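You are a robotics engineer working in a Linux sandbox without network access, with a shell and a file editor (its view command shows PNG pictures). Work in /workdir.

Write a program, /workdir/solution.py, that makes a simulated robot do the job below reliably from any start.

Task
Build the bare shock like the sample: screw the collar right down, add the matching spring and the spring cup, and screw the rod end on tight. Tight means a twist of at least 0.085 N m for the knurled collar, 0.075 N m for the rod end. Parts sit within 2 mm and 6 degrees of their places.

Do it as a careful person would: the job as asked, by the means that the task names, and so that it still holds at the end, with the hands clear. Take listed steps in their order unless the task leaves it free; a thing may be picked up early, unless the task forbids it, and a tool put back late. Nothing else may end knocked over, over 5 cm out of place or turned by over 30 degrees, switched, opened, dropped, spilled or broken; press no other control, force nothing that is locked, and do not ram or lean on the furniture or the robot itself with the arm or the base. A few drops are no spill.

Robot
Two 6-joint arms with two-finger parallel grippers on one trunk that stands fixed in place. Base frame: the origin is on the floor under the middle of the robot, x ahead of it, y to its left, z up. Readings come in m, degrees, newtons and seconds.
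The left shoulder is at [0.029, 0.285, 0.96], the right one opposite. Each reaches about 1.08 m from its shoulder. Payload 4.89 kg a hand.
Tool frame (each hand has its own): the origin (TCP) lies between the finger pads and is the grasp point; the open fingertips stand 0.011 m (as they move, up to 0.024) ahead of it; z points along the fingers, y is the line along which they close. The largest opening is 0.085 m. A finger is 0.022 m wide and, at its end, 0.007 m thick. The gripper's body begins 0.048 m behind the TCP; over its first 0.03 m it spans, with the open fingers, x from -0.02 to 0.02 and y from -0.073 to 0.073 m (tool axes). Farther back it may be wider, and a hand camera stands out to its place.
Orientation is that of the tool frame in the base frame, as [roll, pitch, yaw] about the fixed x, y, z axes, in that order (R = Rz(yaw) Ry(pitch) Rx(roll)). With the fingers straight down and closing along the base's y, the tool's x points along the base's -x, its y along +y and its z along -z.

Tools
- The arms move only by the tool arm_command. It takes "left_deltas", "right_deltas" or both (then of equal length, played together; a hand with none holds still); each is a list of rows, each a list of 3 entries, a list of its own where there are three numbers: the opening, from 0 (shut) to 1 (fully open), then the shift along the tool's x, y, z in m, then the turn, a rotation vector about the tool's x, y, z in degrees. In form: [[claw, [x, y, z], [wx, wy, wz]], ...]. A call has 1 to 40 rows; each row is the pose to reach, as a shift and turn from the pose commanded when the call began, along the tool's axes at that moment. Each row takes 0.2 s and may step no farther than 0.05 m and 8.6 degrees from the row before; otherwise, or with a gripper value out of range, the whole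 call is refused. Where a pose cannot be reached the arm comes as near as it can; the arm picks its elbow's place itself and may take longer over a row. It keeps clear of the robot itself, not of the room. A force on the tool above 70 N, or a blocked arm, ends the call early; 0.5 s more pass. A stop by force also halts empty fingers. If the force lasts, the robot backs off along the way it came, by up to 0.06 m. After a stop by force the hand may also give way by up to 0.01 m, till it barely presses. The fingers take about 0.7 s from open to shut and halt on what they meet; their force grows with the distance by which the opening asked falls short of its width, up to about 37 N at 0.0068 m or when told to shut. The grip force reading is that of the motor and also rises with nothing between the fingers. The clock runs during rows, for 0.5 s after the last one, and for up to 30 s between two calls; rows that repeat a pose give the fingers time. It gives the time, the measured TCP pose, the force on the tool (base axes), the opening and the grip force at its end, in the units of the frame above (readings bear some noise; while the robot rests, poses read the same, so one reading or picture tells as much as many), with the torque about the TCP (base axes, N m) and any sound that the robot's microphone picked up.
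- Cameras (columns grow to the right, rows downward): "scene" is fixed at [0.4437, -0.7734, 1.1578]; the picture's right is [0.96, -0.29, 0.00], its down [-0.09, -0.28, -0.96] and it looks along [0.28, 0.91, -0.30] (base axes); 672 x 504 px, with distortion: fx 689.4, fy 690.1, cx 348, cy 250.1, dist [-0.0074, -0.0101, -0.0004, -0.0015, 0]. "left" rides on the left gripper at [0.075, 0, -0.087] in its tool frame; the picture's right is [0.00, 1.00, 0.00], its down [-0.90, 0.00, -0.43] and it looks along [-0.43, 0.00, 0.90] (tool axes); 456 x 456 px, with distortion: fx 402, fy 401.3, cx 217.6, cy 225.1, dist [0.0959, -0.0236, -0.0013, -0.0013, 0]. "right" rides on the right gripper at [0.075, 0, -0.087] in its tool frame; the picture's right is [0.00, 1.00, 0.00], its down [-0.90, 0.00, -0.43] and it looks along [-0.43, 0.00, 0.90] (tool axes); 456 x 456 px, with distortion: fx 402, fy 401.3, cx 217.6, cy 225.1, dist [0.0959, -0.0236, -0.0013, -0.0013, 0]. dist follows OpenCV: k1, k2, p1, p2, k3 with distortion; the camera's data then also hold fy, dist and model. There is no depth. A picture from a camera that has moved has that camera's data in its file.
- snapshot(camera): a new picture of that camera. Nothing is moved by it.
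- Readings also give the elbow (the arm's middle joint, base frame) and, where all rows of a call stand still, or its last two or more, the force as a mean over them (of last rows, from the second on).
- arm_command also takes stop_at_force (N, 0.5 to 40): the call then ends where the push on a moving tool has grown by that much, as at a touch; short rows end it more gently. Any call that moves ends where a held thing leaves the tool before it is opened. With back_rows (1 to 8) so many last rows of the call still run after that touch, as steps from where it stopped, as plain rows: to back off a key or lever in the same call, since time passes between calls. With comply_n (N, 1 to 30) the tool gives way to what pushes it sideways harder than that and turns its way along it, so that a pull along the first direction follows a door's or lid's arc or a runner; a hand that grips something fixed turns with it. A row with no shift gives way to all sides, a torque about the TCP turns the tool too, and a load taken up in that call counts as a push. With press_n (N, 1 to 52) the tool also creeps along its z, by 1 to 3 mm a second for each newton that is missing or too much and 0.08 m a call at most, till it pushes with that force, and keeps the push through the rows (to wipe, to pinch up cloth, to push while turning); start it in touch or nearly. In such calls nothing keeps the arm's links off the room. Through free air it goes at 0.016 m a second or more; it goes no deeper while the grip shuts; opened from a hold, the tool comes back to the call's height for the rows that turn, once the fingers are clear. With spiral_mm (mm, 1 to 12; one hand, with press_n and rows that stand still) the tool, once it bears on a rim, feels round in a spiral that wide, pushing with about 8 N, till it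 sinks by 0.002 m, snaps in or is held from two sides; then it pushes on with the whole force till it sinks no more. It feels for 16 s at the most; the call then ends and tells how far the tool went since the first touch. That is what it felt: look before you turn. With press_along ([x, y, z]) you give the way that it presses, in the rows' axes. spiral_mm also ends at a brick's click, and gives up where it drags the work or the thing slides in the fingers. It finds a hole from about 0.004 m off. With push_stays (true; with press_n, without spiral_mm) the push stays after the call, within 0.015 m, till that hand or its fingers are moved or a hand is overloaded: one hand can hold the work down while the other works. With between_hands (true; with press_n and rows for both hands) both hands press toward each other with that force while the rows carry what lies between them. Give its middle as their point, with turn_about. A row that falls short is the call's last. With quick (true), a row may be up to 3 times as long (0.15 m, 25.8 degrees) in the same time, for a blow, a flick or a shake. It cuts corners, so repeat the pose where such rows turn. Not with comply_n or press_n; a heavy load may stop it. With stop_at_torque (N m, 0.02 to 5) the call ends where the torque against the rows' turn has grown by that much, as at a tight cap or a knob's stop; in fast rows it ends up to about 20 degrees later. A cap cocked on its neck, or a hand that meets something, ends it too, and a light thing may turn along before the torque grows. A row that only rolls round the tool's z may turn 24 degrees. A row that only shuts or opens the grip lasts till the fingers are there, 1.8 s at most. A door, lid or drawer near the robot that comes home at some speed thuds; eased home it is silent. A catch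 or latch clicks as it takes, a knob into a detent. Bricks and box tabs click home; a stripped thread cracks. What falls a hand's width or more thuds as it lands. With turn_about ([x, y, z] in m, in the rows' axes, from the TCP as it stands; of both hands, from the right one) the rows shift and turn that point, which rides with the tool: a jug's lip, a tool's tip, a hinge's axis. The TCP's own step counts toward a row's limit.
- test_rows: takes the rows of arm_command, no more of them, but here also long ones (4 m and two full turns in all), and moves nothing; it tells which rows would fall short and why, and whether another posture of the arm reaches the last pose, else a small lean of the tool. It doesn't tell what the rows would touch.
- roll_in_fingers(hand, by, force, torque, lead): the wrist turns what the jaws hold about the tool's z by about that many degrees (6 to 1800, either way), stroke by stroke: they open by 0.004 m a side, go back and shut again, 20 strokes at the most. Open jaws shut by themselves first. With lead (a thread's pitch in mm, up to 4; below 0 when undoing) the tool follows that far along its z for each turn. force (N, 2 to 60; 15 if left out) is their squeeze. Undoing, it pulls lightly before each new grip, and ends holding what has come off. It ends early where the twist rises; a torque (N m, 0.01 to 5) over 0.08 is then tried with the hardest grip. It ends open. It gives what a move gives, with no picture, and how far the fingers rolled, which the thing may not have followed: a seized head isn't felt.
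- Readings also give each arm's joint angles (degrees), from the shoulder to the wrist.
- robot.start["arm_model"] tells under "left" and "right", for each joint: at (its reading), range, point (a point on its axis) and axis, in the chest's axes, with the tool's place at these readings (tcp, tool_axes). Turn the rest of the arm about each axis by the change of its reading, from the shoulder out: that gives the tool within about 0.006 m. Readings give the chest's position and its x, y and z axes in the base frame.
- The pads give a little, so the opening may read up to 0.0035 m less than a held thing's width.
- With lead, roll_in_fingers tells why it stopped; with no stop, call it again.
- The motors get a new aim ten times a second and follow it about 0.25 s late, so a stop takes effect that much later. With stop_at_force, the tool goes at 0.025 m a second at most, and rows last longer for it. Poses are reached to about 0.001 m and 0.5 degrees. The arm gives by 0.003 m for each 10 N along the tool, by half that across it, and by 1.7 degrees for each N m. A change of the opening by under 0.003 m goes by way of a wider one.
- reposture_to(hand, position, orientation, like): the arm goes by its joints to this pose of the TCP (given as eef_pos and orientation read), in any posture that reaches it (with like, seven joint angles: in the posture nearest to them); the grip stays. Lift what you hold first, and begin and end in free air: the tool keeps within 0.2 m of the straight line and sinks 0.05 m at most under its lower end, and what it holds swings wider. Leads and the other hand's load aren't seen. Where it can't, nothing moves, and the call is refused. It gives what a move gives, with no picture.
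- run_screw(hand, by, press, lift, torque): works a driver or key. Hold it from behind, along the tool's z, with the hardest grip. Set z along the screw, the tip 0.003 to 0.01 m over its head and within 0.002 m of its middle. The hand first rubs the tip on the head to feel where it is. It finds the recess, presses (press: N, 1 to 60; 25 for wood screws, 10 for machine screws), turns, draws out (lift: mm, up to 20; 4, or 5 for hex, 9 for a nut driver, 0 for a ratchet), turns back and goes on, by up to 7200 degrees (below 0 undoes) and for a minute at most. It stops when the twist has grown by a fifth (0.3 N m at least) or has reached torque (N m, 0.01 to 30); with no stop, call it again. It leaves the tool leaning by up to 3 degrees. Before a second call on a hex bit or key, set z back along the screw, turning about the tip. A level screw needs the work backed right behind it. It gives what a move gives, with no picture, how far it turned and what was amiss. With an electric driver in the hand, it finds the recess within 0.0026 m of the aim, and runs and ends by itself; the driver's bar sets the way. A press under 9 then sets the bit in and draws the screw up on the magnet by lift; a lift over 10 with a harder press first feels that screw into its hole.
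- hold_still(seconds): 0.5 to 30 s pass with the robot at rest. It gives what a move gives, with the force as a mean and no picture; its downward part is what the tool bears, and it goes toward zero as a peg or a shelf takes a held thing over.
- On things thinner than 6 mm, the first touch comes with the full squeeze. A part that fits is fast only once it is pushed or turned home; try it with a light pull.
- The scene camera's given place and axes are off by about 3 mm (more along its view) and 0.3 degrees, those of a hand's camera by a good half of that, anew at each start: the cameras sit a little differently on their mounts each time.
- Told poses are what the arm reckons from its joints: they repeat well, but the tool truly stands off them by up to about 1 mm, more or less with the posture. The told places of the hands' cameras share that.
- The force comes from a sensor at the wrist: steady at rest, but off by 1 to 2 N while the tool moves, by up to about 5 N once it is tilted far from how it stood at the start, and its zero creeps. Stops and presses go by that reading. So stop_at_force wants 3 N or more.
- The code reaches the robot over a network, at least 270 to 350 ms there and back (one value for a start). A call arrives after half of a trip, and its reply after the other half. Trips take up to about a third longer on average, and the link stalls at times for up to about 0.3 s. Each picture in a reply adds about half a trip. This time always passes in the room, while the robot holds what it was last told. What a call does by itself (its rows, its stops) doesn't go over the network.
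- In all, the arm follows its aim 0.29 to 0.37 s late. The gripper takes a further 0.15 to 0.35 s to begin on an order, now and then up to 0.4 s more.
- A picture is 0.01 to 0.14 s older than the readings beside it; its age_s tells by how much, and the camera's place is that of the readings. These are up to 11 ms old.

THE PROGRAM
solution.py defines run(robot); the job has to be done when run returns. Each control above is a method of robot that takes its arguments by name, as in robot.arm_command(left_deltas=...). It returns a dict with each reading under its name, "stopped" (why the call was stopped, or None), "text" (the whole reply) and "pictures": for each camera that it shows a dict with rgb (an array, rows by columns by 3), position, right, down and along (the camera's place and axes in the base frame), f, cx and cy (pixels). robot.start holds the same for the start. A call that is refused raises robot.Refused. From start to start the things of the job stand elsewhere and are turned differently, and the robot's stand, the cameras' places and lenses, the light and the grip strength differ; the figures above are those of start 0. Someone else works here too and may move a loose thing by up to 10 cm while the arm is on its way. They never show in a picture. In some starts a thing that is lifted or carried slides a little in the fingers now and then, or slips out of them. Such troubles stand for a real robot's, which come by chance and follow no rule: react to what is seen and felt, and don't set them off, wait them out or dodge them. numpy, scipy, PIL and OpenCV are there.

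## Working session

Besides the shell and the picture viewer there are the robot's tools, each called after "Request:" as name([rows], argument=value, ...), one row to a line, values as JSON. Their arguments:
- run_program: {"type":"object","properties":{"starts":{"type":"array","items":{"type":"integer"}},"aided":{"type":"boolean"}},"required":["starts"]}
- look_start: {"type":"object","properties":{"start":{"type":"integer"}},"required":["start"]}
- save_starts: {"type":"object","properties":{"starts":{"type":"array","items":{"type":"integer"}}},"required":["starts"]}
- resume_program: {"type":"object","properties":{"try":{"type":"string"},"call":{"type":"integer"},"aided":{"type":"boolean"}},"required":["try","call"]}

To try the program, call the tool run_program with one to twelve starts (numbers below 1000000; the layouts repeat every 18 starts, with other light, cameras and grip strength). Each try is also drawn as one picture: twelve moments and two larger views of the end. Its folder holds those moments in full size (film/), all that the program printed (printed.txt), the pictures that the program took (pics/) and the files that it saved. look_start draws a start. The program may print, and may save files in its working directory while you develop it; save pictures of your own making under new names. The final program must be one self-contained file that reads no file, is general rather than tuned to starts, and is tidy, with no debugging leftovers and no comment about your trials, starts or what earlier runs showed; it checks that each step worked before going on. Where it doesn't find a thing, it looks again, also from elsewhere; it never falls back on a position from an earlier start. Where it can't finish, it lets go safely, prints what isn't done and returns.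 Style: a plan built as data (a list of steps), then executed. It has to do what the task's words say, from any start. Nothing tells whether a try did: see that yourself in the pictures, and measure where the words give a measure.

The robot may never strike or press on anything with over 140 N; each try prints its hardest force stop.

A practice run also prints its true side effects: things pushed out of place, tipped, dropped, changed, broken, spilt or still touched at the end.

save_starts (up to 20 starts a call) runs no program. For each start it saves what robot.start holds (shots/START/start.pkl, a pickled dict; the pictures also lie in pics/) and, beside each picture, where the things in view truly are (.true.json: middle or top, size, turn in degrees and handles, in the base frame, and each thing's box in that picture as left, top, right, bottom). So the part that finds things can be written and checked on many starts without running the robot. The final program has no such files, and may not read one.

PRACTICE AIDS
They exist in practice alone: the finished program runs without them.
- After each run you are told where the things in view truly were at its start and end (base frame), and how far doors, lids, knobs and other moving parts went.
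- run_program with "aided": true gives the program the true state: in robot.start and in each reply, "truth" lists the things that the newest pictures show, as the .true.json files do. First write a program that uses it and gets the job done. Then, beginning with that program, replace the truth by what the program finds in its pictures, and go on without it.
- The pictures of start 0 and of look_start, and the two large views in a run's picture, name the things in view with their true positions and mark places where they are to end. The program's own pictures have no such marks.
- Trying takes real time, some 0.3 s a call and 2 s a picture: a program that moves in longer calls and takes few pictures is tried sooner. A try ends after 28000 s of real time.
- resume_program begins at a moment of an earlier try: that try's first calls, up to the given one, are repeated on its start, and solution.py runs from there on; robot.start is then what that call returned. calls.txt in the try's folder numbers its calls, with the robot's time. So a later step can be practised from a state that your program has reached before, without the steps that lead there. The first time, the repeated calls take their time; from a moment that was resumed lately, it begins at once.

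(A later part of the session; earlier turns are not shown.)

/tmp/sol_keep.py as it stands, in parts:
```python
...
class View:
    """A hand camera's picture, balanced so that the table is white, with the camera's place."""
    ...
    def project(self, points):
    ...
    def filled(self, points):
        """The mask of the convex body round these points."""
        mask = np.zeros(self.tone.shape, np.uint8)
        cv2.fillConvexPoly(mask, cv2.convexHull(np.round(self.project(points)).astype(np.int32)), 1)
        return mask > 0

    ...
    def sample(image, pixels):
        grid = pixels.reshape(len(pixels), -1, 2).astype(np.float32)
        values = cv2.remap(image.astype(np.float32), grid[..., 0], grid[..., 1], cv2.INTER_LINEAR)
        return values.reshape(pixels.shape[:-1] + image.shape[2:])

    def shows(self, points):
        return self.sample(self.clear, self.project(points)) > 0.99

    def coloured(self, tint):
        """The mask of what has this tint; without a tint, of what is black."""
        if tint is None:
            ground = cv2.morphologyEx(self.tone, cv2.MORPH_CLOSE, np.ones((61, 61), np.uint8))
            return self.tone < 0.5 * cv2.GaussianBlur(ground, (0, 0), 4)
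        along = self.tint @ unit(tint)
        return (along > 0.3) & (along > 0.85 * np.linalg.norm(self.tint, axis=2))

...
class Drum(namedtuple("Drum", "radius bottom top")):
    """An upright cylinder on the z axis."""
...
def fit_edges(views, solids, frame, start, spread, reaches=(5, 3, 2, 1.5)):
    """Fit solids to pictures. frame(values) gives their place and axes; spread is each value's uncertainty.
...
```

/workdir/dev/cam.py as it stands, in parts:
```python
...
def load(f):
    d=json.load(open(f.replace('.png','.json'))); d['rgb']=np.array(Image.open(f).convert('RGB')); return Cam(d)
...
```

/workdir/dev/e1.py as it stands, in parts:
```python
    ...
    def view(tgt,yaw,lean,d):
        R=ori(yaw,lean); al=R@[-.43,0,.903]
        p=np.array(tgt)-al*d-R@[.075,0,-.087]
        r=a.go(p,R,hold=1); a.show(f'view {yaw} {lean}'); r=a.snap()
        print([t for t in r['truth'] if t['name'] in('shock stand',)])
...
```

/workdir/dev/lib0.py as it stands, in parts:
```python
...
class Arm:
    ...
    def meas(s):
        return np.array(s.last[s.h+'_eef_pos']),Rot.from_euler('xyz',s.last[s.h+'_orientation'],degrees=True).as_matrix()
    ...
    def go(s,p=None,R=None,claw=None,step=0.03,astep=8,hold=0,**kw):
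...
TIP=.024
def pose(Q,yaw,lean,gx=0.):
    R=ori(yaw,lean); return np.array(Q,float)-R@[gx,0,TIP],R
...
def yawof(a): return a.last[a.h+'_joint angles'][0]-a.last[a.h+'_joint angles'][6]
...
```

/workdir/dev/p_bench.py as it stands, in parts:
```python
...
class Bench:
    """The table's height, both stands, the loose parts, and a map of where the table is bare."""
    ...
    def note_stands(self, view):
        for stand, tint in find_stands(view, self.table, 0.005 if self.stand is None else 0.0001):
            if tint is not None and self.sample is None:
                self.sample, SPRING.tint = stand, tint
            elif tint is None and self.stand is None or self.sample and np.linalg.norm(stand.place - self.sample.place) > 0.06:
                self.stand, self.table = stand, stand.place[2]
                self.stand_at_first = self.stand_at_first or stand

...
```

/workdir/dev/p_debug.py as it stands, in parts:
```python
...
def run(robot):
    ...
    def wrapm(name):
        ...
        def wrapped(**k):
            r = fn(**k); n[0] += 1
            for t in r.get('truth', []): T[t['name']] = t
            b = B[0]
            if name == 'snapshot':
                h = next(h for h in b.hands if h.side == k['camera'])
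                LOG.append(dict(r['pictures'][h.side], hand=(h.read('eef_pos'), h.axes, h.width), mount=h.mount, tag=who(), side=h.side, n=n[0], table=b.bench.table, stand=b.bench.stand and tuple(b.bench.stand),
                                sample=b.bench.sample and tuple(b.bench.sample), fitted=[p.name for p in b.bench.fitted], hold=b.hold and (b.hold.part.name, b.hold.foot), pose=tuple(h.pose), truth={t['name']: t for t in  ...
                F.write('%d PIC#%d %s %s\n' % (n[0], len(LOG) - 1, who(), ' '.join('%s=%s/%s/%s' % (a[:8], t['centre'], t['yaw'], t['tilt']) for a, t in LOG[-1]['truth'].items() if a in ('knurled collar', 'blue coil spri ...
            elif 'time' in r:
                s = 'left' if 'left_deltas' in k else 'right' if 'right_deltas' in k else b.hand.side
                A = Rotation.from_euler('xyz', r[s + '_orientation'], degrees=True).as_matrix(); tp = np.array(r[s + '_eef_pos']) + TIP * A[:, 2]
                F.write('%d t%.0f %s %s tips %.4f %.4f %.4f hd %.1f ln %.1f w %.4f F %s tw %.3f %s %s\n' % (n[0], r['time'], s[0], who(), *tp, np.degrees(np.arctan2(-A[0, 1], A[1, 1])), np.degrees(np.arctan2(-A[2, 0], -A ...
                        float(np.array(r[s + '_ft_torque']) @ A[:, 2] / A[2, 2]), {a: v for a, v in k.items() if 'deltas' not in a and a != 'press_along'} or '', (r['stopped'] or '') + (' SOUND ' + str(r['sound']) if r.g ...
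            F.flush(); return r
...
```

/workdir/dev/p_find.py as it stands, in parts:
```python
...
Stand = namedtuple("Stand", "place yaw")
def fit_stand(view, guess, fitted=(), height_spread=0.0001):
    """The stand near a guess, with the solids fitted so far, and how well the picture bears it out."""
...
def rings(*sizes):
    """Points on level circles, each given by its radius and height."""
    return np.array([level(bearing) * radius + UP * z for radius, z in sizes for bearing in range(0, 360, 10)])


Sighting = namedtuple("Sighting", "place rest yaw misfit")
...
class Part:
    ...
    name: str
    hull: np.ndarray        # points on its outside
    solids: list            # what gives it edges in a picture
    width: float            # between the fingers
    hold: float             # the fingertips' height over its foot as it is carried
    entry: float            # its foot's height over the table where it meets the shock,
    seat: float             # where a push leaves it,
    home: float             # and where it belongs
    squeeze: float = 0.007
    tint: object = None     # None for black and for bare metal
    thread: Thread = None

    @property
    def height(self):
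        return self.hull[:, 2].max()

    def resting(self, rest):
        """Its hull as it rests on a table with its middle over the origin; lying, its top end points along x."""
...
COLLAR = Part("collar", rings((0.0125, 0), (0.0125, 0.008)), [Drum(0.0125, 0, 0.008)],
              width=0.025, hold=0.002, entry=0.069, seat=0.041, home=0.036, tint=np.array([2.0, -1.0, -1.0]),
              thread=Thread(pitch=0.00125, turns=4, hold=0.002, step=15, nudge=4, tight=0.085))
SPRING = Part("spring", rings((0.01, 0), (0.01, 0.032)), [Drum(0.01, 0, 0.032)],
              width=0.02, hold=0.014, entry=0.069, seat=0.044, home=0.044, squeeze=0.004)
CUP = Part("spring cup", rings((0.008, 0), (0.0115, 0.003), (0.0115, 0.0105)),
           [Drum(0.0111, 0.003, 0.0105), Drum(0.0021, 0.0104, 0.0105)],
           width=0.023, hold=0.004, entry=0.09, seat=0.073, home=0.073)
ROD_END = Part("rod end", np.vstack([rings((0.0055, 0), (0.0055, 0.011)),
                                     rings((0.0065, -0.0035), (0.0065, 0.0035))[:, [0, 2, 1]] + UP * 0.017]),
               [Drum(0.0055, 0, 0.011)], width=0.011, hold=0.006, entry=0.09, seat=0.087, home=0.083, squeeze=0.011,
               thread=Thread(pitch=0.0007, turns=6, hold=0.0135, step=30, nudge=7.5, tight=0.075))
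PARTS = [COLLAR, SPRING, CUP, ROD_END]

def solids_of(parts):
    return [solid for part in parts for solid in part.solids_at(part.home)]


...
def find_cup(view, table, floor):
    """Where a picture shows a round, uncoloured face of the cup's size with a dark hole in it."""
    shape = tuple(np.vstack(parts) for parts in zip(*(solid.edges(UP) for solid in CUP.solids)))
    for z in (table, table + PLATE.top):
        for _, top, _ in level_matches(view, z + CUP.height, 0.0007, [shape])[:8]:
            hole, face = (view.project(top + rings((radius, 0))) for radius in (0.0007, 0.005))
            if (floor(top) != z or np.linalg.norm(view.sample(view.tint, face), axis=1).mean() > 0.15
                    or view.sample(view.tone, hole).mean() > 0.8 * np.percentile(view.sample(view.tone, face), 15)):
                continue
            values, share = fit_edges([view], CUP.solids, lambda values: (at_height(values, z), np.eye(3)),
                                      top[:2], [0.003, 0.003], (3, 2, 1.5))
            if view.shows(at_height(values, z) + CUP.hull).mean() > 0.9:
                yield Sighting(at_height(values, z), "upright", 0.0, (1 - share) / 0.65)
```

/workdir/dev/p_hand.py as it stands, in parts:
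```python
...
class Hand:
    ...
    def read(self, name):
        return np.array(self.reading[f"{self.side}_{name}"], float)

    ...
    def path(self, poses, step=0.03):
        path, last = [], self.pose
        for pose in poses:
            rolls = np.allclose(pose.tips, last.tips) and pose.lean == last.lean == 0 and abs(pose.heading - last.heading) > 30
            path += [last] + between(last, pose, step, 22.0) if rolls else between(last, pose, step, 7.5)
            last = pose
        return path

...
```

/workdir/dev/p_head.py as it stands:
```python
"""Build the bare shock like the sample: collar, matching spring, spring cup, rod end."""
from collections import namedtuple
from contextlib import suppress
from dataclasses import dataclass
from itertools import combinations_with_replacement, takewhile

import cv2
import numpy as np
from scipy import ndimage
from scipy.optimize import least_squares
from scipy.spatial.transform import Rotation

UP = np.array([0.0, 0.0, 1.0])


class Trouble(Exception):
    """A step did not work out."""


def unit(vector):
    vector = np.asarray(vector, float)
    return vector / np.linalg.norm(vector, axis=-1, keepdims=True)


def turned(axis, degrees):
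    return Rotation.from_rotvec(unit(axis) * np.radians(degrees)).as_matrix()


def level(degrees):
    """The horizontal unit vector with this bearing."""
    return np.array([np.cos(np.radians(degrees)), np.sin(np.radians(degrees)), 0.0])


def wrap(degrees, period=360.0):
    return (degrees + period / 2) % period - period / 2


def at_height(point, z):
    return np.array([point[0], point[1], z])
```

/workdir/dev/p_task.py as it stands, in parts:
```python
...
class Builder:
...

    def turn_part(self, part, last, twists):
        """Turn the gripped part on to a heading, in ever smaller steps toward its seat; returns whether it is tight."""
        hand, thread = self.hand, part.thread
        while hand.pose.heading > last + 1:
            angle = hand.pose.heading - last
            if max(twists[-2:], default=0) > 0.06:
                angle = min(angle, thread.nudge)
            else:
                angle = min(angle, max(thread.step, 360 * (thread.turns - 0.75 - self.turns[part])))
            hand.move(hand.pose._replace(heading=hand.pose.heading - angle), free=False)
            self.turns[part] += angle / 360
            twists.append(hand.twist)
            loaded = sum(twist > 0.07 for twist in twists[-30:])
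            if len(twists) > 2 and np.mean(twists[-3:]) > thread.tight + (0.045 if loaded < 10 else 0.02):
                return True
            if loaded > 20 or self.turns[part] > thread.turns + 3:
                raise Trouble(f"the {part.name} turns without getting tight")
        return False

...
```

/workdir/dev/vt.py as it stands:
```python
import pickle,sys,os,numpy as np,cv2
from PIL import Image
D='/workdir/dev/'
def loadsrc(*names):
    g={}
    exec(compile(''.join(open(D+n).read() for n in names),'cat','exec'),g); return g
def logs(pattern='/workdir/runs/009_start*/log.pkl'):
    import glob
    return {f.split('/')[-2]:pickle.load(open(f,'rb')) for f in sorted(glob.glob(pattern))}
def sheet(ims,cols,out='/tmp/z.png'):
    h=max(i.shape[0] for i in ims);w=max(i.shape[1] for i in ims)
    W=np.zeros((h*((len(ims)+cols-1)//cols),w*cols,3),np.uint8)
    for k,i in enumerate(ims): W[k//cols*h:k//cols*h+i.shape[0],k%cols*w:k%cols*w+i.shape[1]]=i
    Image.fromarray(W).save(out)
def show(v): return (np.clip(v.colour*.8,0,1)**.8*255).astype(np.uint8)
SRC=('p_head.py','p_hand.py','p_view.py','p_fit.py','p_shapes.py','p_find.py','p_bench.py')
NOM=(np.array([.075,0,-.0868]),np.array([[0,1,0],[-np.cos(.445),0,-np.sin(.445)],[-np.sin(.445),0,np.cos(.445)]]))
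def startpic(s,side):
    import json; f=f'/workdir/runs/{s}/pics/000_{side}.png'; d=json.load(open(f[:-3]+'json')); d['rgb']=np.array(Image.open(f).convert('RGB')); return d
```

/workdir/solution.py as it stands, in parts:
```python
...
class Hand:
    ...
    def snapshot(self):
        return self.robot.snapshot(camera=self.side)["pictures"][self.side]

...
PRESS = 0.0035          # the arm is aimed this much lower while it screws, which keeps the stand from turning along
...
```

```bash
cd /workdir && cat > dev/rep.py <<'E'
"""rep.py RUNPREFIX [-v]: one compact block per run"""
import sys,glob,re,pickle,numpy as np
N={'collar':'knurled collar','spring':'blue coil spring','spring cup':'spring cup','rod end':'rod end'}
for d in sorted(glob.glob('/workdir/runs/%s*'%sys.argv[1]),key=lambda d:(d.split('_start')[0],int(d.split('start')[-1]))):
    try: T=open(d+'/trace.txt').read().split('\n'); L=pickle.load(open(d+'/log.pkl','rb'))
    except Exception as e: print(d,e); continue
    s=int(d.split('start')[-1]); print('==',d.split('/')[-1],'layout',s%18,[l[3:110] for l in T if l.startswith('##')])
    seq=[];cur=None
    for l in T:
        m=re.match(r'(\d+) t(\d+) (\w) (\S+) tips (\S+) (\S+) (\S+) hd (\S+) ln (\S+) w (\S+) F \[(.*?)\] tw (\S+)(.*)',l)
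        if 'SOUND' in l: print('   ',l[:40],l[l.index('SOUND'):][:100])
        if not m: continue
        if 'turn_part' in m[4]:
            if cur is None: cur=[]; seq.append(cur)
            cur.append((float(m[12]),float(m[11].split(',')[2]),float(m[9]),m[3],float(m[10])))
        elif 'inspect' in m[4]: cur=None
        if 'spiral' in m[13]: print('    spiral at call',m[1],m[7])
    for c in seq:
        a=np.array([x[0] for x in c]); print('    screw %s ln%.0f n=%d free %.3f+-%.3f max %.2f Fz %.1f last'%(c[-1][3],c[-1][2],len(c),a[:-8].mean(),a[:-8].std(),a[:-8].max(),np.mean([x[1] for x in c[-3:]])),np.round(a[-8:],2).tolist(),'w',c[-1][4])
    o=[];hand=[]
    for p in L:
        t=p['truth']
        if 'inspect' in p['tag'] and 'shock stand' in t: o.append('%.0f'%(t['shock stand']['yaw']+90))
        if p['hold'] and N[p['hold'][0]] in t:
            tcp,A,w=p['hand']; tips=tcp+.024*A[:,2]; q=t[N[p['hold'][0]]]
            hand.append((p['hold'][0],p['n'],(np.array(q['centre'])-tips)@A*1000,q['tilt'],tuple(p['hold'][1])))
    if o: print('    stand yaw',o)
    for key in dict.fromkeys((h[0],h[4]) for h in hand):
        H=[h for h in hand if (h[0],h[4])==key]; D=np.array([h[2] for h in H])
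        if np.ptp(D,axis=0).max()>1.9 or np.ptp([h[3] for h in H])>2 or '-v' in sys.argv: print('    in hand',key[0],' '.join('%d:%s t%d'%(h[1],np.round(h[2]).astype(int).tolist(),h[3]) for h in H).replace(', ',','))
E
python3 dev/rep.py 012; sed -n '163,200p' runs/012_start48/trace.txt | sed 's/knurled.*//;s/spring c=[^ ]* [^ ]* [^ ]*//' | cut -c1-150
```

```text
== 012_start44 layout 8 ['The shock is built.']
    screw l ln0 n=27 free 0.008+-0.006 max 0.02 Fz 5.7 last [-0.01, -0.01, 0.03, 0.06, 0.11, 0.15, 0.12, 0.15] w 0.0248
    screw l ln0 n=28 free -0.000+-0.025 max 0.08 Fz 4.6 last [0.07, 0.06, 0.09, 0.09, 0.1, 0.13, 0.12, 0.13] w 0.0072
    stand yaw ['0', '0', '0', '0', '0', '-1']
== 012_start48 layout 12 ['put the matching spring on: the right hand was stopped: stopped in row 9 (right hand): the held thing left ', 'The shock is built.']
    screw r ln12 n=34 free 0.021+-0.014 max 0.05 Fz 4.1 last [0.02, 0.01, 0.02, 0.03, 0.06, 0.12, 0.11, 0.16] w 0.0248
    screw r ln16 n=42 free 0.029+-0.017 max 0.08 Fz 6.6 last [0.09, 0.09, 0.12, 0.09, 0.1, 0.12, 0.13, 0.14] w 0.0072
    stand yaw ['0', '0', '0', '0', '0', '-1']
== 012_start54 layout 0 ['The shock is built.']
    screw r ln0 n=37 free 0.037+-0.035 max 0.14 Fz 2.3 last [0.04, 0.14, 0.14, 0.04, 0.05, 0.13, 0.13, 0.12] w 0.0247
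    screw r ln0 n=28 free 0.021+-0.028 max 0.11 Fz 3.6 last [0.1, 0.08, 0.08, 0.1, 0.11, 0.12, 0.12, 0.16] w 0.0132
    stand yaw ['0', '0', '0', '0', '0', '-3']
163 t347 r move<take<put_on tips 0.8102 -0.1193 0.7962 hd 171.9 ln 12.0 w 0.0312 F [0.3, 1.6, -0.1] tw 0.028  
164 t350 r feel<descend<take tips 0.8112 -0.1188 0.7546 hd 172.0 ln 12.2 w 0.0312 F [-0.1, 1.1, -0.1] tw 0.024 {'stop_at_force': 6} 
165 t351 r grip<take<put_on tips 0.8112 -0.1188 0.7547 hd 172.0 ln 12.2 w 0.0200 F [0.3, 1.0, -0.2] tw 0.016  
166 PIC#16 take<put_on blue coi=[0.81, -0.119, 0.756]/12.0/0  
167 t354 r move<rise<travel tips 0.8108 -0.1191 0.8701 hd 172.0 ln 12.2 w 0.0200 F [0.0, 0.9, -0.3] tw 0.007  
168 PIC#17 rise<travel<look_at_stand blue coi=[0.81, -0.119, 0.871]/12.0/0  
169 t357 r move<travel<look_at_stand tips 0.8518 -0.0878 0.8710 hd 119.6 ln 12.1 w 0.0156 F [0.0, 0.7, 0.0] tw 0.022  stopped in row 9 (right hand): t
## put the matching spring on: the right hand was stopped: stopped in row 9 (right hand): the held thing left the tool; the commanded pose is now the 
170 t363 r move<park<travel tips 0.5504 -0.2959 1.0000 hd 0.6 ln -0.0 w 0.0156 F [0.6, 0.2, -0.2] tw 0.000  
171 t365 l move<travel<search tips 0.6503 0.1201 0.9604 hd -26.9 ln 10.0 w 0.0852 F [-0.2, 1.1, 0.2] tw 0.012  
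172 t367 l move<travel<search tips 0.7697 0.1200 0.9601 hd -0.1 ln -0.0 w 0.0852 F [-0.6, 0.3, 0.4] tw 0.010  
173 PIC#18 look<search<look_at_part blue coi=[0.841, -0.157, 0.756]/35.0/180  
174 t372 l move<park<travel tips 0.5502 0.2946 1.0003 hd -0.2 ln -0.0 w 0.0852 F [-0.1, 0.0, 0.3] tw 0.010  
175 t375 r move<travel<search tips 0.6515 -0.0704 0.9605 hd 30.4 ln 10.0 w 0.0852 F [0.2, -0.3, 0.3] tw 0.000  
176 t377 r move<travel<search tips 0.7695 -0.0700 0.9602 hd 0.0 ln 0.1 w 0.0852 F [-0.3, 0.0, 0.3] tw 0.010  
177 PIC#19 look<search<look_at_part blue coi=[0.841, -0.157, 0.756]/35.0/180  
178 t384 r move<travel<look_at_part tips 0.8406 -0.1564 0.8709 hd 138.7 ln 12.2 w 0.0312 F [-0.1, 1.0, 0.3] tw 0.014  
179 t388 r feel<descend<look_at_part tips 0.8408 -0.1572 0.7950 hd 138.6 ln 12.2 w 0.0312 F [0.0, 1.0, -0.3] tw 0.026 {'stop_at_force': 6} 
180 PIC#20 look<look_at_part<take blue coi=[0.841, -0.157, 0.756]/35.0/180  
181 t391 r move<take<put_on tips 0.8409 -0.1572 0.7951 hd 138.6 ln 12.2 w 0.0312 F [-0.1, 1.1, 0.0] tw 0.027  
182 t394 r feel<descend<take tips 0.8417 -0.1580 0.7547 hd 138.6 ln 11.7 w 0.0312 F [0.0, 1.0, -0.1] tw 0.034 {'stop_at_force': 6} 
183 t395 r grip<take<put_on tips 0.8417 -0.1580 0.7547 hd 138.6 ln 11.7 w 0.0200 F [0.1, 1.2, 0.3] tw 0.021  
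184 PIC#21 take<put_on blue coi=[0.841, -0.157, 0.756]/35.0/180  
185 t398 r move<rise<travel tips 0.8417 -0.1578 0.8709 hd 138.6 ln 11.7 w 0.0200 F [0.1, 1.4, -0.3] tw 0.003  
186 PIC#22 rise<travel<look_at_stand blue coi=[0.841, -0.158, 0.874]/35.0/179  
187 t403 r move<travel<look_at_stand tips 0.9260 -0.0308 0.8702 hd 24.3 ln 12.1 w 0.0200 F [0.3, -0.5, -0.1] tw 0.010  
188 PIC#23 travel<look_at_stand<put_on blue coi=[0.926, -0.031, 0.874]/-80.0/178  
189 PIC#24 look<look_at_stand<put_on blue coi=[0.926, -0.031, 0.874]/-80.0/178  
190 t406 r move<put_on tips 0.9252 -0.0296 0.8302 hd 24.4 ln 12.1 w 0.0200 F [0.4, -0.4, 0.5] tw 0.026  
191 PIC#25 put_on blue coi=[0.926, -0.03, 0.834]/-80.0/178  
192 t408 r move<put_on tips 0.9258 -0.0307 0.8298 hd 24.1 ln 11.9 w 0.0200 F [0.5, -0.1, 0.2] tw 0.021  
193 PIC#26 put_on blue coi=[0.926, -0.031, 0.833]/-80.0/179  
194 t411 r move<put_on tips 0.9259 -0.0306 0.8298 hd 24.1 ln 11.9 w 0.0200 F [0.3, -0.2, 0.1] tw 0.023  
195 PIC#27 put_on blue coi=[0.926, -0.031, 0.833]/-80.0/179  
196 t416 r feel<push_home<put_on tips 0.9251 -0.0300 0.7969 hd 24.1 ln 11.9 w 0.0200 F [0.4, -0.3, 4.3] tw 0.016 {'stop_at_force': 8} 
197 PIC#28 push_home<put_on blue coi=[0.925, -0.03, 0.8]/-80.0/179  
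198 t418 r grip<release<put_on tips 0.9251 -0.0302 0.7949 hd 24.1 ln 11.9 w 0.0292 F [0.7, 0.3, 0.7] tw 0.009  
199 t420 r move<rise<travel tips 0.9247 -0.0302 0.8709 hd 24.1 ln 11.9 w 0.0292 F [0.6, -0.5, 0.2] tw -0.003  
```

```bash
cd /workdir && grep "turn_part\|grip<screw\|move<screw" runs/012_start54/trace.txt | awk '{print $1,substr($4,1,9),$8,$10,$14,$16,$17,$18,$20}' | sed -n '30,68p' | paste - - ; grep "inspect" runs/012_start54/trace.txt | grep PIC | sed 's/.*knurled/knurled/' | cut -c1-60 | head -2; grep "turn_part" runs/012_start54/trace.txt | head -37 | awk '{printf "%s ",$10}'
```

```text
67 move<turn 0.7794 -3.1 0.0247 [-1.7, 0.4, 4.6] 0.020	68 move<turn 0.7793 -18.2 0.0247 [-1.8, 0.0, 4.8] 0.000
69 move<turn 0.7792 -33.2 0.0247 [-1.9, 0.3, 4.7] 0.020	70 move<turn 0.7792 -48.3 0.0247 [-1.2, 0.5, 4.0] 0.040
71 move<turn 0.7791 -63.3 0.0247 [-1.6, 0.6, 3.3] 0.020	72 move<turn 0.7791 -78.3 0.0247 [-1.2, -0.1, 2.8] 0.020
73 move<turn 0.7790 -93.4 0.0247 [-1.2, 0.6, 3.6] 0.030	74 move<turn 0.7789 -108.3 0.0247 [-1.8, 0.4, 3.1] 0.030
75 move<turn 0.7789 -115.4 0.0247 [-1.5, 0.8, 3.4] 0.020	76 move<scre 0.7789 -115.4 0.0247 [-0.6, 1.2, 0.4] 0.030
77 grip<scre 0.7789 -115.4 0.0353 [-0.8, 0.9, 0.3] -0.000	78 move<scre 0.7792 154.3 0.0353 [-0.8, 0.1, -0.4] 0.000
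79 grip<scre 0.7794 154.3 0.0247 [-0.4, 0.5, -0.5] -0.010	80 move<scre 0.7793 154.2 0.0247 [-1.6, -0.4, 5.3] -0.010
81 move<turn 0.7792 139.5 0.0247 [-1.9, -0.7, 5.0] 0.020	82 move<turn 0.7792 124.5 0.0247 [-2.7, 0.7, 4.3] 0.020
83 move<turn 0.7791 109.3 0.0247 [-2.1, -0.7, 4.9] 0.020	84 move<turn 0.7791 94.6 0.0247 [-2.1, 0.1, 4.7] 0.010
85 move<turn 0.7790 79.6 0.0247 [-2.0, -0.6, 4.3] 0.020	86 move<turn 0.7790 64.6 0.0247 [-2.2, -0.2, 4.8] 0.020
87 move<turn 0.7789 49.5 0.0247 [-2.4, -0.3, 4.3] 0.020	88 move<turn 0.7788 34.7 0.0247 [-2.5, 0.0, 4.5] 0.080
89 move<turn 0.7787 30.8 0.0247 [-1.8, 0.4, 4.7] 0.080	90 move<turn 0.7787 26.5 0.0247 [-2.1, 0.1, 4.2] 0.100
91 move<turn 0.7782 22.6 0.0247 [-2.2, -0.6, 4.8] 0.100	92 move<turn 0.7780 18.5 0.0247 [-1.6, 0.5, 2.3] 0.070
93 move<turn 0.7779 14.9 0.0247 [-0.9, 0.3, 3.0] 0.080	94 move<turn 0.7779 10.9 0.0247 [0.1, 1.6, 2.6] 0.140
95 move<turn 0.7778 6.8 0.0247 [1.1, 1.6, 3.5] 0.041	96 move<turn 0.7778 2.5 0.0247 [1.3, 1.6, 2.2] 0.140
97 move<turn 0.7777 -1.2 0.0247 [-0.7, 0.7, 2.2] 0.141	98 move<turn 0.7775 -5.4 0.0247 [-2.4, 0.0, 3.7] 0.040
99 move<turn 0.7773 -9.3 0.0247 [-0.7, -0.8, 2.4] 0.050	100 move<turn 0.7768 -24.2 0.0247 [-0.6, -0.7, 2.4] 0.130
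101 move<turn 0.7766 -28.1 0.0247 [-0.7, 0.4, 2.0] 0.130	102 move<turn 0.7764 -32.5 0.0247 [-0.3, 0.4, 2.4] 0.120
103 move<scre 0.7773 -32.6 0.0247 [0.6, 1.2, -3.5] 0.000	104 grip<scre 0.7787 -32.6 0.0348 [-0.3, 1.0, 0.0] 0.000
182 move<scre 0.8417 116.8 0.0209 [0.2, 0.5, -0.1] 0.010	
knurled =[0.826, -0.03, 0.785]/-151.0/0 rod end=[0.749, -0.1
knurled =[0.826, -0.03, 0.78]/-151.0/0 rod end=[0.749, -0.14
-115.1 -115.5 -115.4 -115.4 26.6 11.9 -3.1 -18.2 -33.2 -48.3 -63.3 -78.3 -93.4 -108.3 -115.4 139.5 124.5 109.3 94.6 79.6 64.6 49.5 34.7 30.8 26.5 22.6 18.5 14.9 10.9 6.8 2.5 -1.2 -5.4 -9.3 -24.2 -28.1 -32.5 
```

```bash
cd /workdir && python3 - <<'E'
import sys; sys.path.insert(0,'/workdir/dev')
from vt import *
ims=[]
for k,L in logs('/workdir/runs/012_start*/log.pkl').items():
    for p in L:
        if 'inspect' in p['tag']: ims.append(cv2.resize(np.ascontiguousarray(p['rgb'][100:360,140:300]),None,fx=1.4,fy=1.4,interpolation=cv2.INTER_CUBIC))
sheet(ims,6)
E
```

```text
(no output)
```

View /tmp/z.png

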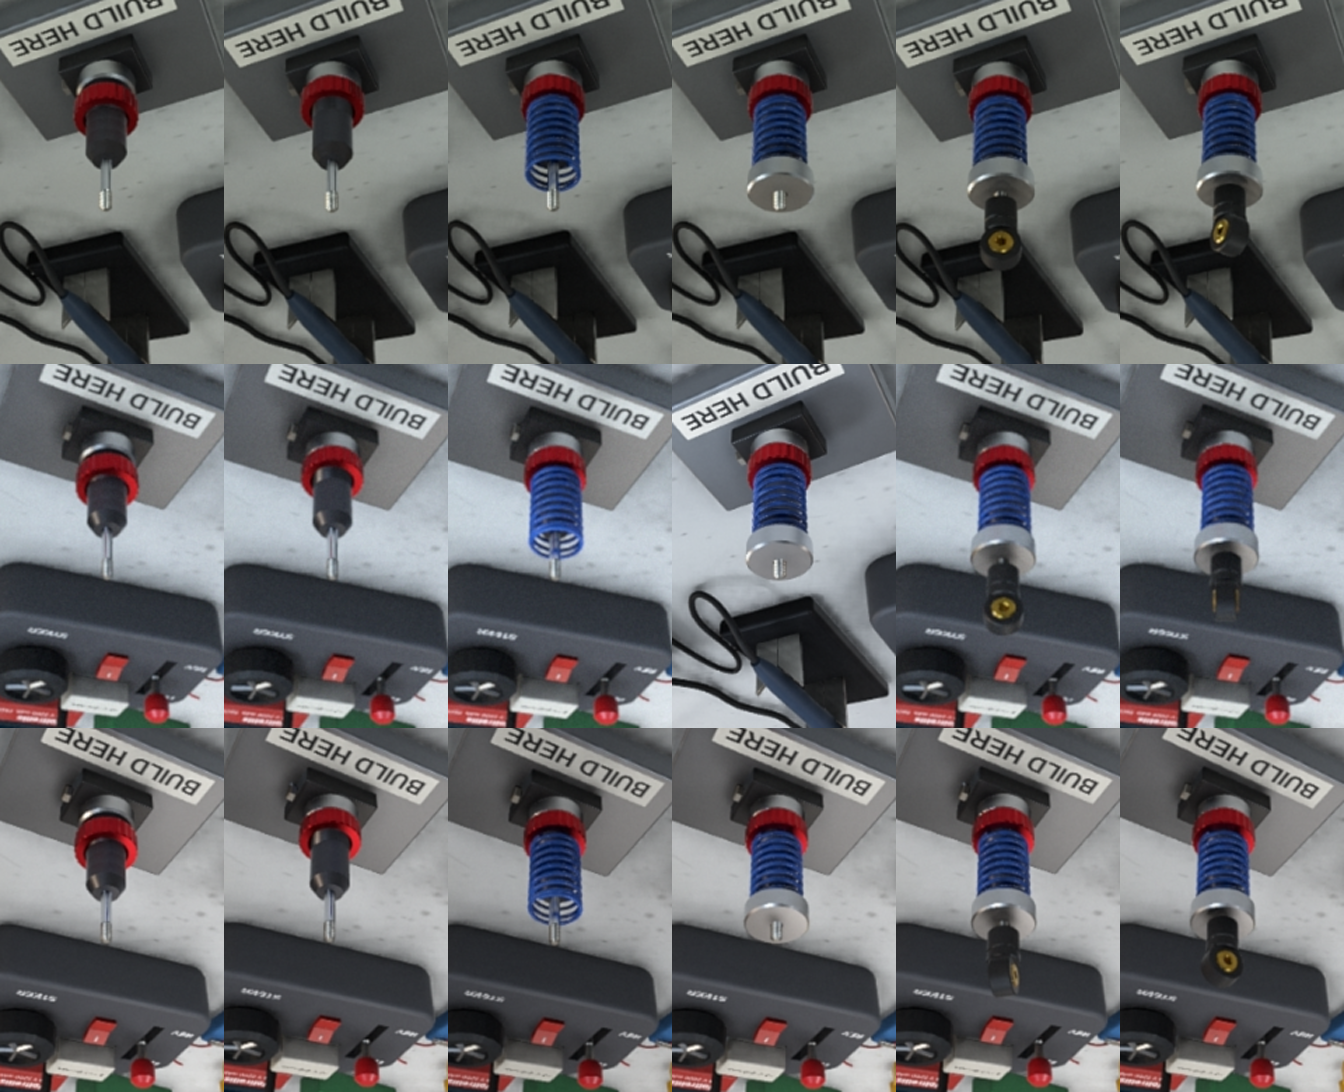

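```bash
cd /workdir
grep "^79 \|^87 " runs/012_start54/trace.txt | cut -c1-130; grep -n "^7[5-9] \|^8[0-9] " runs/012_start54/calls.txt | head -3; grep PIC runs/012_start54/trace.txt | awk '{print $1}' | head -20 | tr '\n' ' '
cat > dev/e9.py <<'E'
def run(robot):
    a=Arm(robot,'right'); a.claw=.018/.085; OP=.035/.085
    S=(a.p+a.R@[0,0,TIP])[:2]; h=yawof(a); h=np.degrees(np.arctan2(-a.R[0,1],a.R[1,1])); print(S,h)
    def T():
        t={x['name']:x for x in a.r.snapshot(camera='right')['truth']}
        return '%s/%s'%(t['knurled collar']['yaw'],t['shock stand']['yaw']) if 'knurled collar' in t else None
    def tw():
        L=a.last;p,R=a.meas(); return '%.2f(F%.0f g%.0f z%.1f)'%(np.dot(L['right_ft_torque'],R[:,2])/R[2,2],L['right_ft_force'][2],L['right_grip_force'],(p[2]-TIP-.74)*1000)+(str(L['sound']) if L.get('sound') else '')
    def series(name,z,claw,press,n,step):
        nonlocal h
        a.go(claw=OP); a.go(*pose([*S,.74+z],h,0)); a.go(claw=claw); a.go(*pose([*S,.74+z-press],h,0)); out=[name,tw(),T()]
        for k in range(n):
            h-=step; a.go(*pose([*S,.74+z-press],h,0)); out+=['|',tw(),T()]
        print(*out); a.go(*pose([*S,.74+z],h,0))
    series('asis',.038,.018/.085,.0035,9,5)
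    series('shut',.038,0,.0035,5,5)
    series('deep',.034,0,.0035,6,5)
    series('deep+press',.036,0,.008,8,5)
    series('reverse',.035,0,.005,8,-4)
    a.go(claw=OP)
E
cat dev/lib0.py dev/e9.py > solution.py
```

```text
79 t168 r grip<screw tips 0.8259 -0.0308 0.7794 hd 154.3 ln -0.1 w 0.0247 F [-0.4, 0.5, -0.5] tw -0.010  
87 t181 r move<turn_part<screw tips 0.8261 -0.0308 0.7789 hd 49.5 ln -0.2 w 0.0247 F [-2.4, -0.3, 4.3] tw 0.020  
75:75 158.4 s arm_command
76:76 159.9 s arm_command
77:77 161.5 s arm_command
2 4 7 11 13 16 20 22 24 25 27 29 33 35 107 110 114 116 118 119 
```

Request:
resume_program(try="012_start54", call=87, aided=true)

```text
start 54: the program ran to its end; ended at 295 s after 103 calls; force stops 0; side effects: none; picture: runs/013_start54/film.png
truly, at the start (base frame, m): blue coil spring middle [0.749, -0.038, 0.756], turned -113.0 degrees; spring cup middle [0.715, -0.083, 0.745], turned -104.0 degrees; knurled collar middle [0.851, -0.107, 0.744], turned -81.0 degrees; rod end middle [0.749, -0.149, 0.752], turned 161.0 degrees; left tow shackle middle [0.772, -0.36, 0.827], turned to 0.0 degrees (shut 0.0, open 100.0); left front truck wheel middle [0.704, -0.456, 0.793], turned to 0.0 degrees (shut 0.0, open 360.0); left steering knuckle middle [0.73, -0.453, 0.795], turned to 0.0 degrees (shut -14.0, open 14.0); right tow shackle middle [0.828, -0.36, 0.827], turned to 0.0 degrees (shut 0.0, open 100.0); tie rod middle [0.788, -0.424, 0.806], slid to 0.0 (shut -0.008, open 0.008); temperature dial middle [0.862, -0.302, 0.816], turned to 0.0 degrees (shut 0.0, open 240.0); sandpaper sheet middle [0.783, -0.296, 0.741], its own corners [[0.806, -0.244, 0.74], [0.727, -0.287, 0.74], [0.76, -0.348, 0.74], [0.839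, -0.306, 0.74]], 100% lying open; yellow coil spring middle [0.737, 0.058, 0.756], turned -20.0 degrees; soldering station switch middle [0.844, -0.254, 0.762], turned to -12.0 degrees (shut -12.0, open 12.0); model truck middle [0.8, -0.61, 0.834], turned -90.0 degrees; sample shock middle [0.826, 0.105, 0.794], turned -90.0 degrees; soldering station middle [0.967, -0.3, 0.794], turned -90.0 degrees
truly, at the end (base frame, m): blue coil spring middle [0.749, -0.038, 0.756], turned -113.0 degrees; spring cup middle [0.715, -0.083, 0.745], turned -104.0 degrees; knurled collar middle [0.826, -0.03, 0.78], turned -126.0 degrees; shock stand middle [0.826, -0.03, 0.785], turned -91.0 degrees; yellow coil spring middle [0.737, 0.058, 0.756], turned -20.0 degrees; sample shock middle [0.826, 0.105, 0.794], turned -90.0 degrees; steering wheel middle [0.996, -0.005, 0.789], turned to -0.0 degrees (shut -35.0, open 35.0); radio transmitter middle [1.007, 0.036, 0.788], turned -86.0 degrees; iron cord middle [0.934, -0.175, 0.748]; soldering iron middle [1.052, -0.115, 0.788], turned -90.0 degrees; iron stand middle [1.04, -0.115, 0.767], turned -90.0 degrees; soldering station middle [0.967, -0.3, 0.794], turned -90.0 degrees; temperature dial middle [0.862, -0.302, 0.816], turned to 0.0 degrees (shut 0.0, open 240.0); sandpaper sheet middle [0.783, -0.296, 0.741], its own corners [[0.806, -0.244, 0.74], [0.727, -0.287, 0.74], [0.76, -0.348, 0.74], [0.839, -0.306, 0.74]], 100% lying open; lamp board jig middle [0.985, 0.19, 0.749], turned -90.0 degrees; right tow shackle middle [0.828, -0.36, 0.827], turned to 0.0 degrees (shut 0.0, open 100.0)
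truly, parts that move: left tow shackle turns from 0 (shut) to 100 (open) degrees: 0 at the start, 0 to 0 on the way, 0 at the end; left front truck wheel turns from 0 (shut) to 360 (open) degrees: 0 at the start, 0 to 0 on the way, 0 at the end; left steering knuckle turns from -14 (shut) to 14 (open) degrees: 0 at the start, 0 to 0 on the way, 0 at the end; right tow shackle turns from 0 (shut) to 100 (open) degrees: 0 at the start, 0 to 0 on the way, 0 at the end; tie rod slides from -8 (shut) to 8 (open) mm: 0 at the start, 0 to 0 on the way, 0 at the end; temperature dial turns from 0 (shut) to 240 (open) degrees: 0 at the start, 0 to 0 on the way, 0 at the end; soldering station switch turns from -12 (shut) to 12 (open) degrees: -12 at the start, -12 to -12 on the way, -12 at the end; steering wheel turns from -35 (shut) to 35 (open) degrees: -0 at the start, -0 to -0 on the way, -0 at the end
[ 0.82607744 -0.03059091] 49.50034906549596
asis 0.01(F5 g21 z34.6) -122.0/-90.0 | 0.04(F5 g21 z34.6) -127.0/-90.0 | 0.08(F5 g22 z34.4) -132.0/-90.0 | 0.10(F5 g21 z34.4) -136.0/-90.0 | 0.12(F4 g21 z34.1) -139.0/-90.0 | 0.02(F3 g21 z33.5) -142.0/-90.0 | 0.13(F3 g20 z33.1) -143.0/-90.0 | 0.12(F3 g20 z33.0) -144.0/-90.0 | 0.14(F3 g21 z32.9) -146.0/-90.0 | 0.13(F2 g21 z32.8) -149.0/-90.0
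shut 0.02(F7 g36 z35.0) -150.0/-90.0 | 0.24(F6 g36 z34.8) -152.0/-90.0 | 0.16(F6 g36 z34.5) -152.0/-90.0 | 0.08(F4 g36 z34.2) -152.0/-90.0 | 0.17(F4 g36 z33.4) -152.0/-90.0 | 0.22(F2 g36 z33.0) -152.0/-91.0
deep 0.04(F7 g36 z31.3) -152.0/-90.0 | 0.24(F6 g36 z30.9) -152.0/-90.0 | 0.26(F4 g36 z30.4) -152.0/-90.0 | 0.18(F5 g36 z30.1) -152.0/-90.0 | 0.19(F4 g36 z30.1) -152.0/-90.0 | 0.22(F5 g36 z29.8) -152.0/-90.0 | 0.22(F4 g36 z29.7) -152.0/-90.0
deep+press 0.00(F14 g36 z33.1) -152.0/-90.0 | 0.17(F13 g35 z32.1) -152.0/-90.0 | 0.20(F10 g36 z31.6) -152.0/-90.0 | 0.12(F10 g36 z30.7) -152.0/-90.0 | 0.14(F8 g36 z30.0) -152.0/-90.0 | 0.21(F8 g36 z29.6) -152.0/-90.0 | 0.20(F7 g35 z28.8) -152.0/-90.0 | 0.28(F6 g36 z28.4) -152.0/-91.0 | 0.24(F6 g36 z28.2) -152.0/-91.0
reverse 0.00(F9 g36 z31.7) -152.0/-91.0 | -0.15(F10 g36 z31.7) -149.0/-91.0 | -0.14(F8 g36 z31.4) -149.0/-91.0 | -0.13(F6 g36 z31.2) -146.0/-91.0 | -0.13(F7 g35 z31.2) -143.0/-91.0 | -0.12(F7 g36 z31.2) -139.0/-91.0 | -0.07(F7 g36 z31.2) -134.0/-91.0 | -0.06(F7 g35 z31.3) -130.0/-91.0 | -0.03(F7 g36 z31.3) -126.0/-91.0
```

```bash
cd /workdir
python3 - <<'E'
import json,numpy as np,cv2
from PIL import Image
d=json.load(open('start0/pics/000_scene.json')); im=np.array(Image.open('start0/pics/000_scene.png').convert('RGB'))
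R=np.array([d['right'],d['down'],d['along']]); P=np.array(d['position'])
tips=np.array([.5524,-.3388,1.0603-.024])
X,Z=np.meshgrid(np.arange(-.15,.15,.0004),np.arange(.30,-.02,-.0004))
out=[]
for t in (tips,np.array([.6412,.1498,1.0152-.024])):
    q=(np.stack([t[0]+X,t[1]+0*X,t[2]+Z],-1)-P)@R.T
    o=cv2.remap(im,(q[...,0]/q[...,2]*d['f']+d['cx']).astype('f4'),(q[...,1]/q[...,2]*d['f']+d['cy']).astype('f4'),cv2.INTER_CUBIC)
    o=(255*(o/255.)**.6).astype('u1')
    for k in range(0,750,50): o[:,k+25]=o[:,k+25]//2+np.array([127,0,0],'u1')
    for k in range(0,800,50): o[k]=o[k]//2+np.array([0,127 if k%250==0 else 60,0],'u1')
    out.append(o)
Image.fromarray(np.hstack(out)).save('/tmp/z.png')
E
```

```text
(no output)
```

View /tmp/z.png

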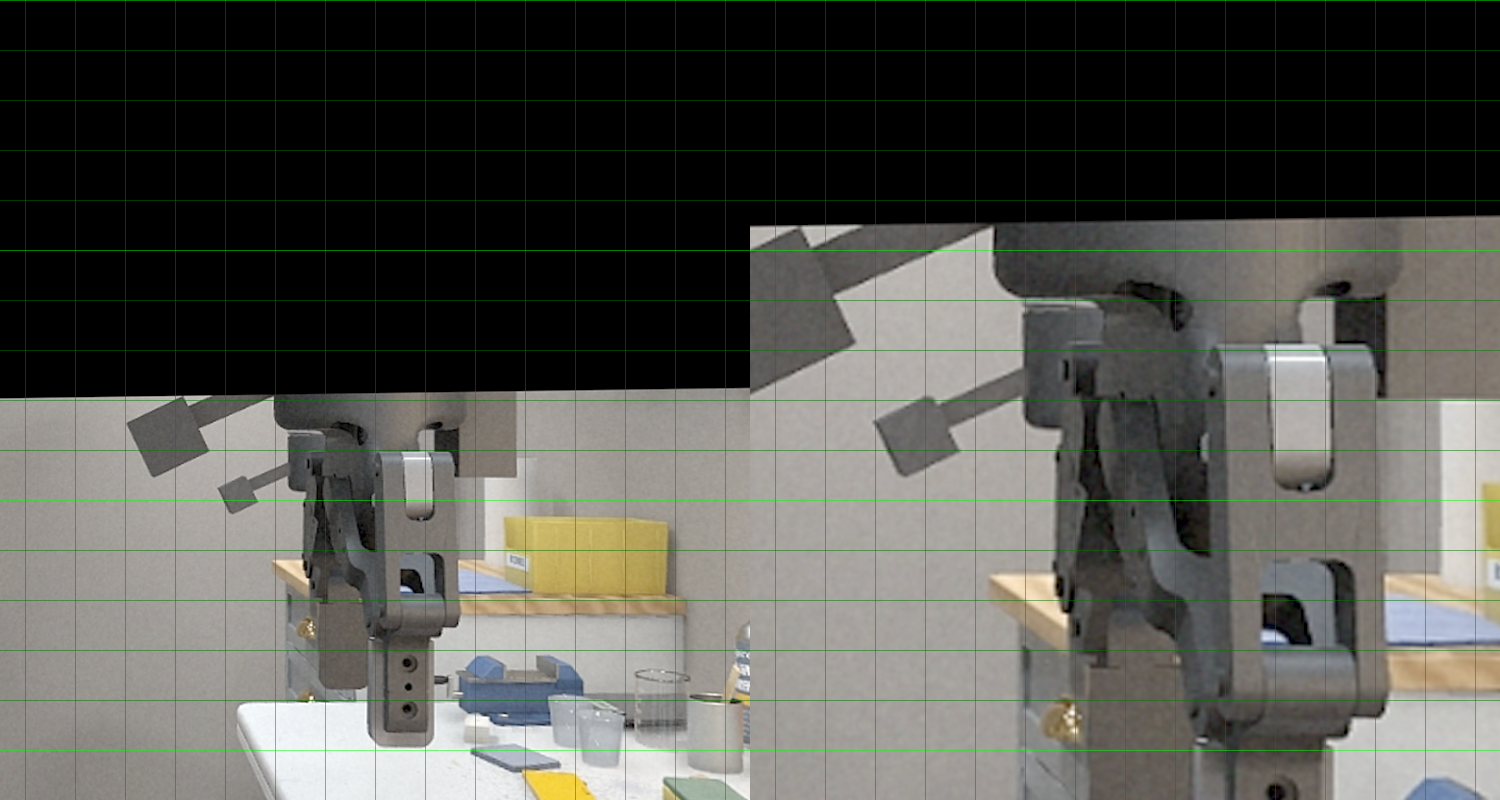

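```bash
cd /workdir/dev && python3 - <<'E'
def sub(f,a,b,n=1):
    s=open(f).read(); assert s.count(a)==n,(f,a,s.count(a)); open(f,'w').write(s.replace(a,b))
sub('p_find.py','    squeeze: float = 0.007\n','    grip: float = 0.0       # the opening that is asked for to hold it\n')
sub('p_find.py','home=0.044, squeeze=0.004)','home=0.044, grip=0.013)')
sub('p_find.py','home=0.083, squeeze=0.011,','home=0.083,')
sub('p_find.py','hold=0.002, step=15','hold=0.001, step=15')
sub('p_find.py','''PARTS = [COLLAR''','''UPTURNED_CUP = [Drum(0.0111, 0, 0.0075), Drum(0.008, 0.0075, 0.0105), Drum(0.0021, 0.0104, 0.0105)]
PARTS = [COLLAR''')
s=open('p_find.py').read()
s=s[:s.index("            values, share = fit_edges([view], CUP.solids")]+'''            for rest, solids in (("upright", CUP.solids), ("upturned", UPTURNED_CUP)):
                values, share = fit_edges([view], solids, lambda values: (at_height(values, z), np.eye(3)),
                                          top[:2], [0.003, 0.003], (3, 2, 1.5))
                if view.shows(at_height(values, z) + CUP.hull).mean() > 0.9:
                    yield Sighting(at_height(values, z), rest, 0.0, (1 - share) / 0.65)


def share_in_place(view, part, foot):
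    """How much of the lowest band of a part on the shock, as seen from the side, has the part's colour."""
    facing = np.degrees(np.arctan2(*(view.eye - foot)[1::-1]))
    if part is CUP:
        return 1 - 4 * view.coloured(SPRING.tint)[view.filled(foot + rings((0.009, 0.0055), (0.009, 0.0105)))].mean()
    heights = np.linspace(0.001, 0.01 if part is SPRING else 0.003, 10)
    band = np.array([foot + level(facing + side) * part.width / 2 + UP * z for side in range(-30, 31, 10) for z in heights])
    colour = view.tone < 0.35 if part is ROD_END else view.coloured(part.tint)
    return float(view.sample(colour, view.project(band)).mean())
'''
open('p_find.py','w').write(s)
E
cat > /tmp/a.py <<'E'
import sys; sys.path.insert(0,'/workdir/dev')
from vt import *
g=loadsrc(*SRC); globals().update(g)
for k,L in logs(sys.argv[1]).items():
    B=Bench()
    for p in L:
        if 'search' in p['tag'] and g['SPRING'].tint is None: B.note_stands(View(p,p['mount'],*p['hand']))
    for p in L:
        if 'inspect' not in p['tag']: continue
        v=View(p,p['mount'],*p['hand']); f=[q for q in PARTS if q.name in p['fitted']]
        st,sh=fit_stand(v,Stand(at_height(p['stand'][0],p['table']),p['stand'][1]),solids_of(f))
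        print(k,len(f),'share %.2f'%sh,np.round((st.place-p['stand'][0])*1000,1),' '.join('%s %.2f/%.2f'%(q.name[-6:],share_in_place(v,q,st.place+UP*q.seat),share_in_place(v,q,st.place+UP*q.home)) for q in PARTS))
    g['SPRING'].tint=None
E
python3 /tmp/a.py '/workdir/runs/012_start*/log.pkl'
```

```text
012_start44 1 share 0.74 [-0.6 -0.3 -0. ] collar 1.00/0.00 spring 0.00/0.00 ng cup 1.00/1.00 od end 0.00/0.00
012_start44 1 share 0.73 [ 0.6  0.3 -0. ] collar 1.00/1.00 spring 0.00/0.00 ng cup 1.00/1.00 od end 0.00/0.00
012_start44 2 share 0.73 [ 0.2 -0.  -0.1] collar 1.00/1.00 spring 0.97/0.97 ng cup 0.60/0.60 od end 0.00/0.00
012_start44 3 share 0.72 [-0.1  0.  -0. ] collar 1.00/0.99 spring 0.95/0.95 ng cup 1.00/1.00 od end 0.00/0.00
012_start44 4 share 0.68 [ 0.4 -0.6 -0. ] collar 1.00/1.00 spring 1.00/1.00 ng cup 1.00/1.00 od end 0.99/0.23
012_start44 4 share 0.71 [ 0.4 -0.1 -0.1] collar 1.00/1.00 spring 1.00/1.00 ng cup 1.00/1.00 od end 1.00/1.00
012_start48 1 share 0.69 [0.2 0.1 0.1] collar 1.00/0.00 spring 0.00/0.00 ng cup 1.00/1.00 od end 0.00/0.00
012_start48 1 share 0.73 [ 0.6 -0.1  0. ] collar 1.00/1.00 spring 0.00/0.00 ng cup 1.00/1.00 od end 0.00/0.00
012_start48 2 share 0.67 [-0.2  0.2  0. ] collar 1.00/1.00 spring 0.99/0.99 ng cup 0.70/0.70 od end 0.00/0.00
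012_start48 3 share 0.81 [ 0.3  0.1 -0.1] collar 1.00/0.99 spring 0.97/0.97 ng cup 1.00/1.00 od end 0.00/0.00
012_start48 4 share 0.67 [ 0.4 -0.   0. ] collar 1.00/1.00 spring 0.99/0.99 ng cup 1.00/1.00 od end 1.00/0.68
012_start48 4 share 0.69 [-0.1 -0.5  0. ] collar 1.00/1.00 spring 0.99/0.99 ng cup 1.00/1.00 od end 1.00/1.00
012_start54 1 share 0.77 [-0.2 -0.2  0. ] collar 1.00/0.00 spring 0.00/0.00 ng cup 1.00/1.00 od end 0.00/0.00
012_start54 1 share 0.79 [ 0.2 -0.2 -0. ] collar 1.00/0.98 spring 0.00/0.00 ng cup 1.00/1.00 od end 0.00/0.00
012_start54 2 share 0.72 [-0.2 -0.4 -0. ] collar 1.00/0.98 spring 0.88/0.88 ng cup 0.62/0.62 od end 0.00/0.00
012_start54 3 share 0.76 [-0.1 -0.8 -0. ] collar 1.00/0.97 spring 0.84/0.84 ng cup 1.00/1.00 od end 0.00/0.00
012_start54 4 share 0.73 [-0.2 -0.4 -0. ] collar 1.00/0.97 spring 0.83/0.83 ng cup 1.00/1.00 od end 1.00/0.67
012_start54 4 share 0.71 [-0.4 -1.5 -0. ] collar 1.00/1.00 spring 0.88/0.88 ng cup 1.00/1.00 od end 1.00/1.00
```

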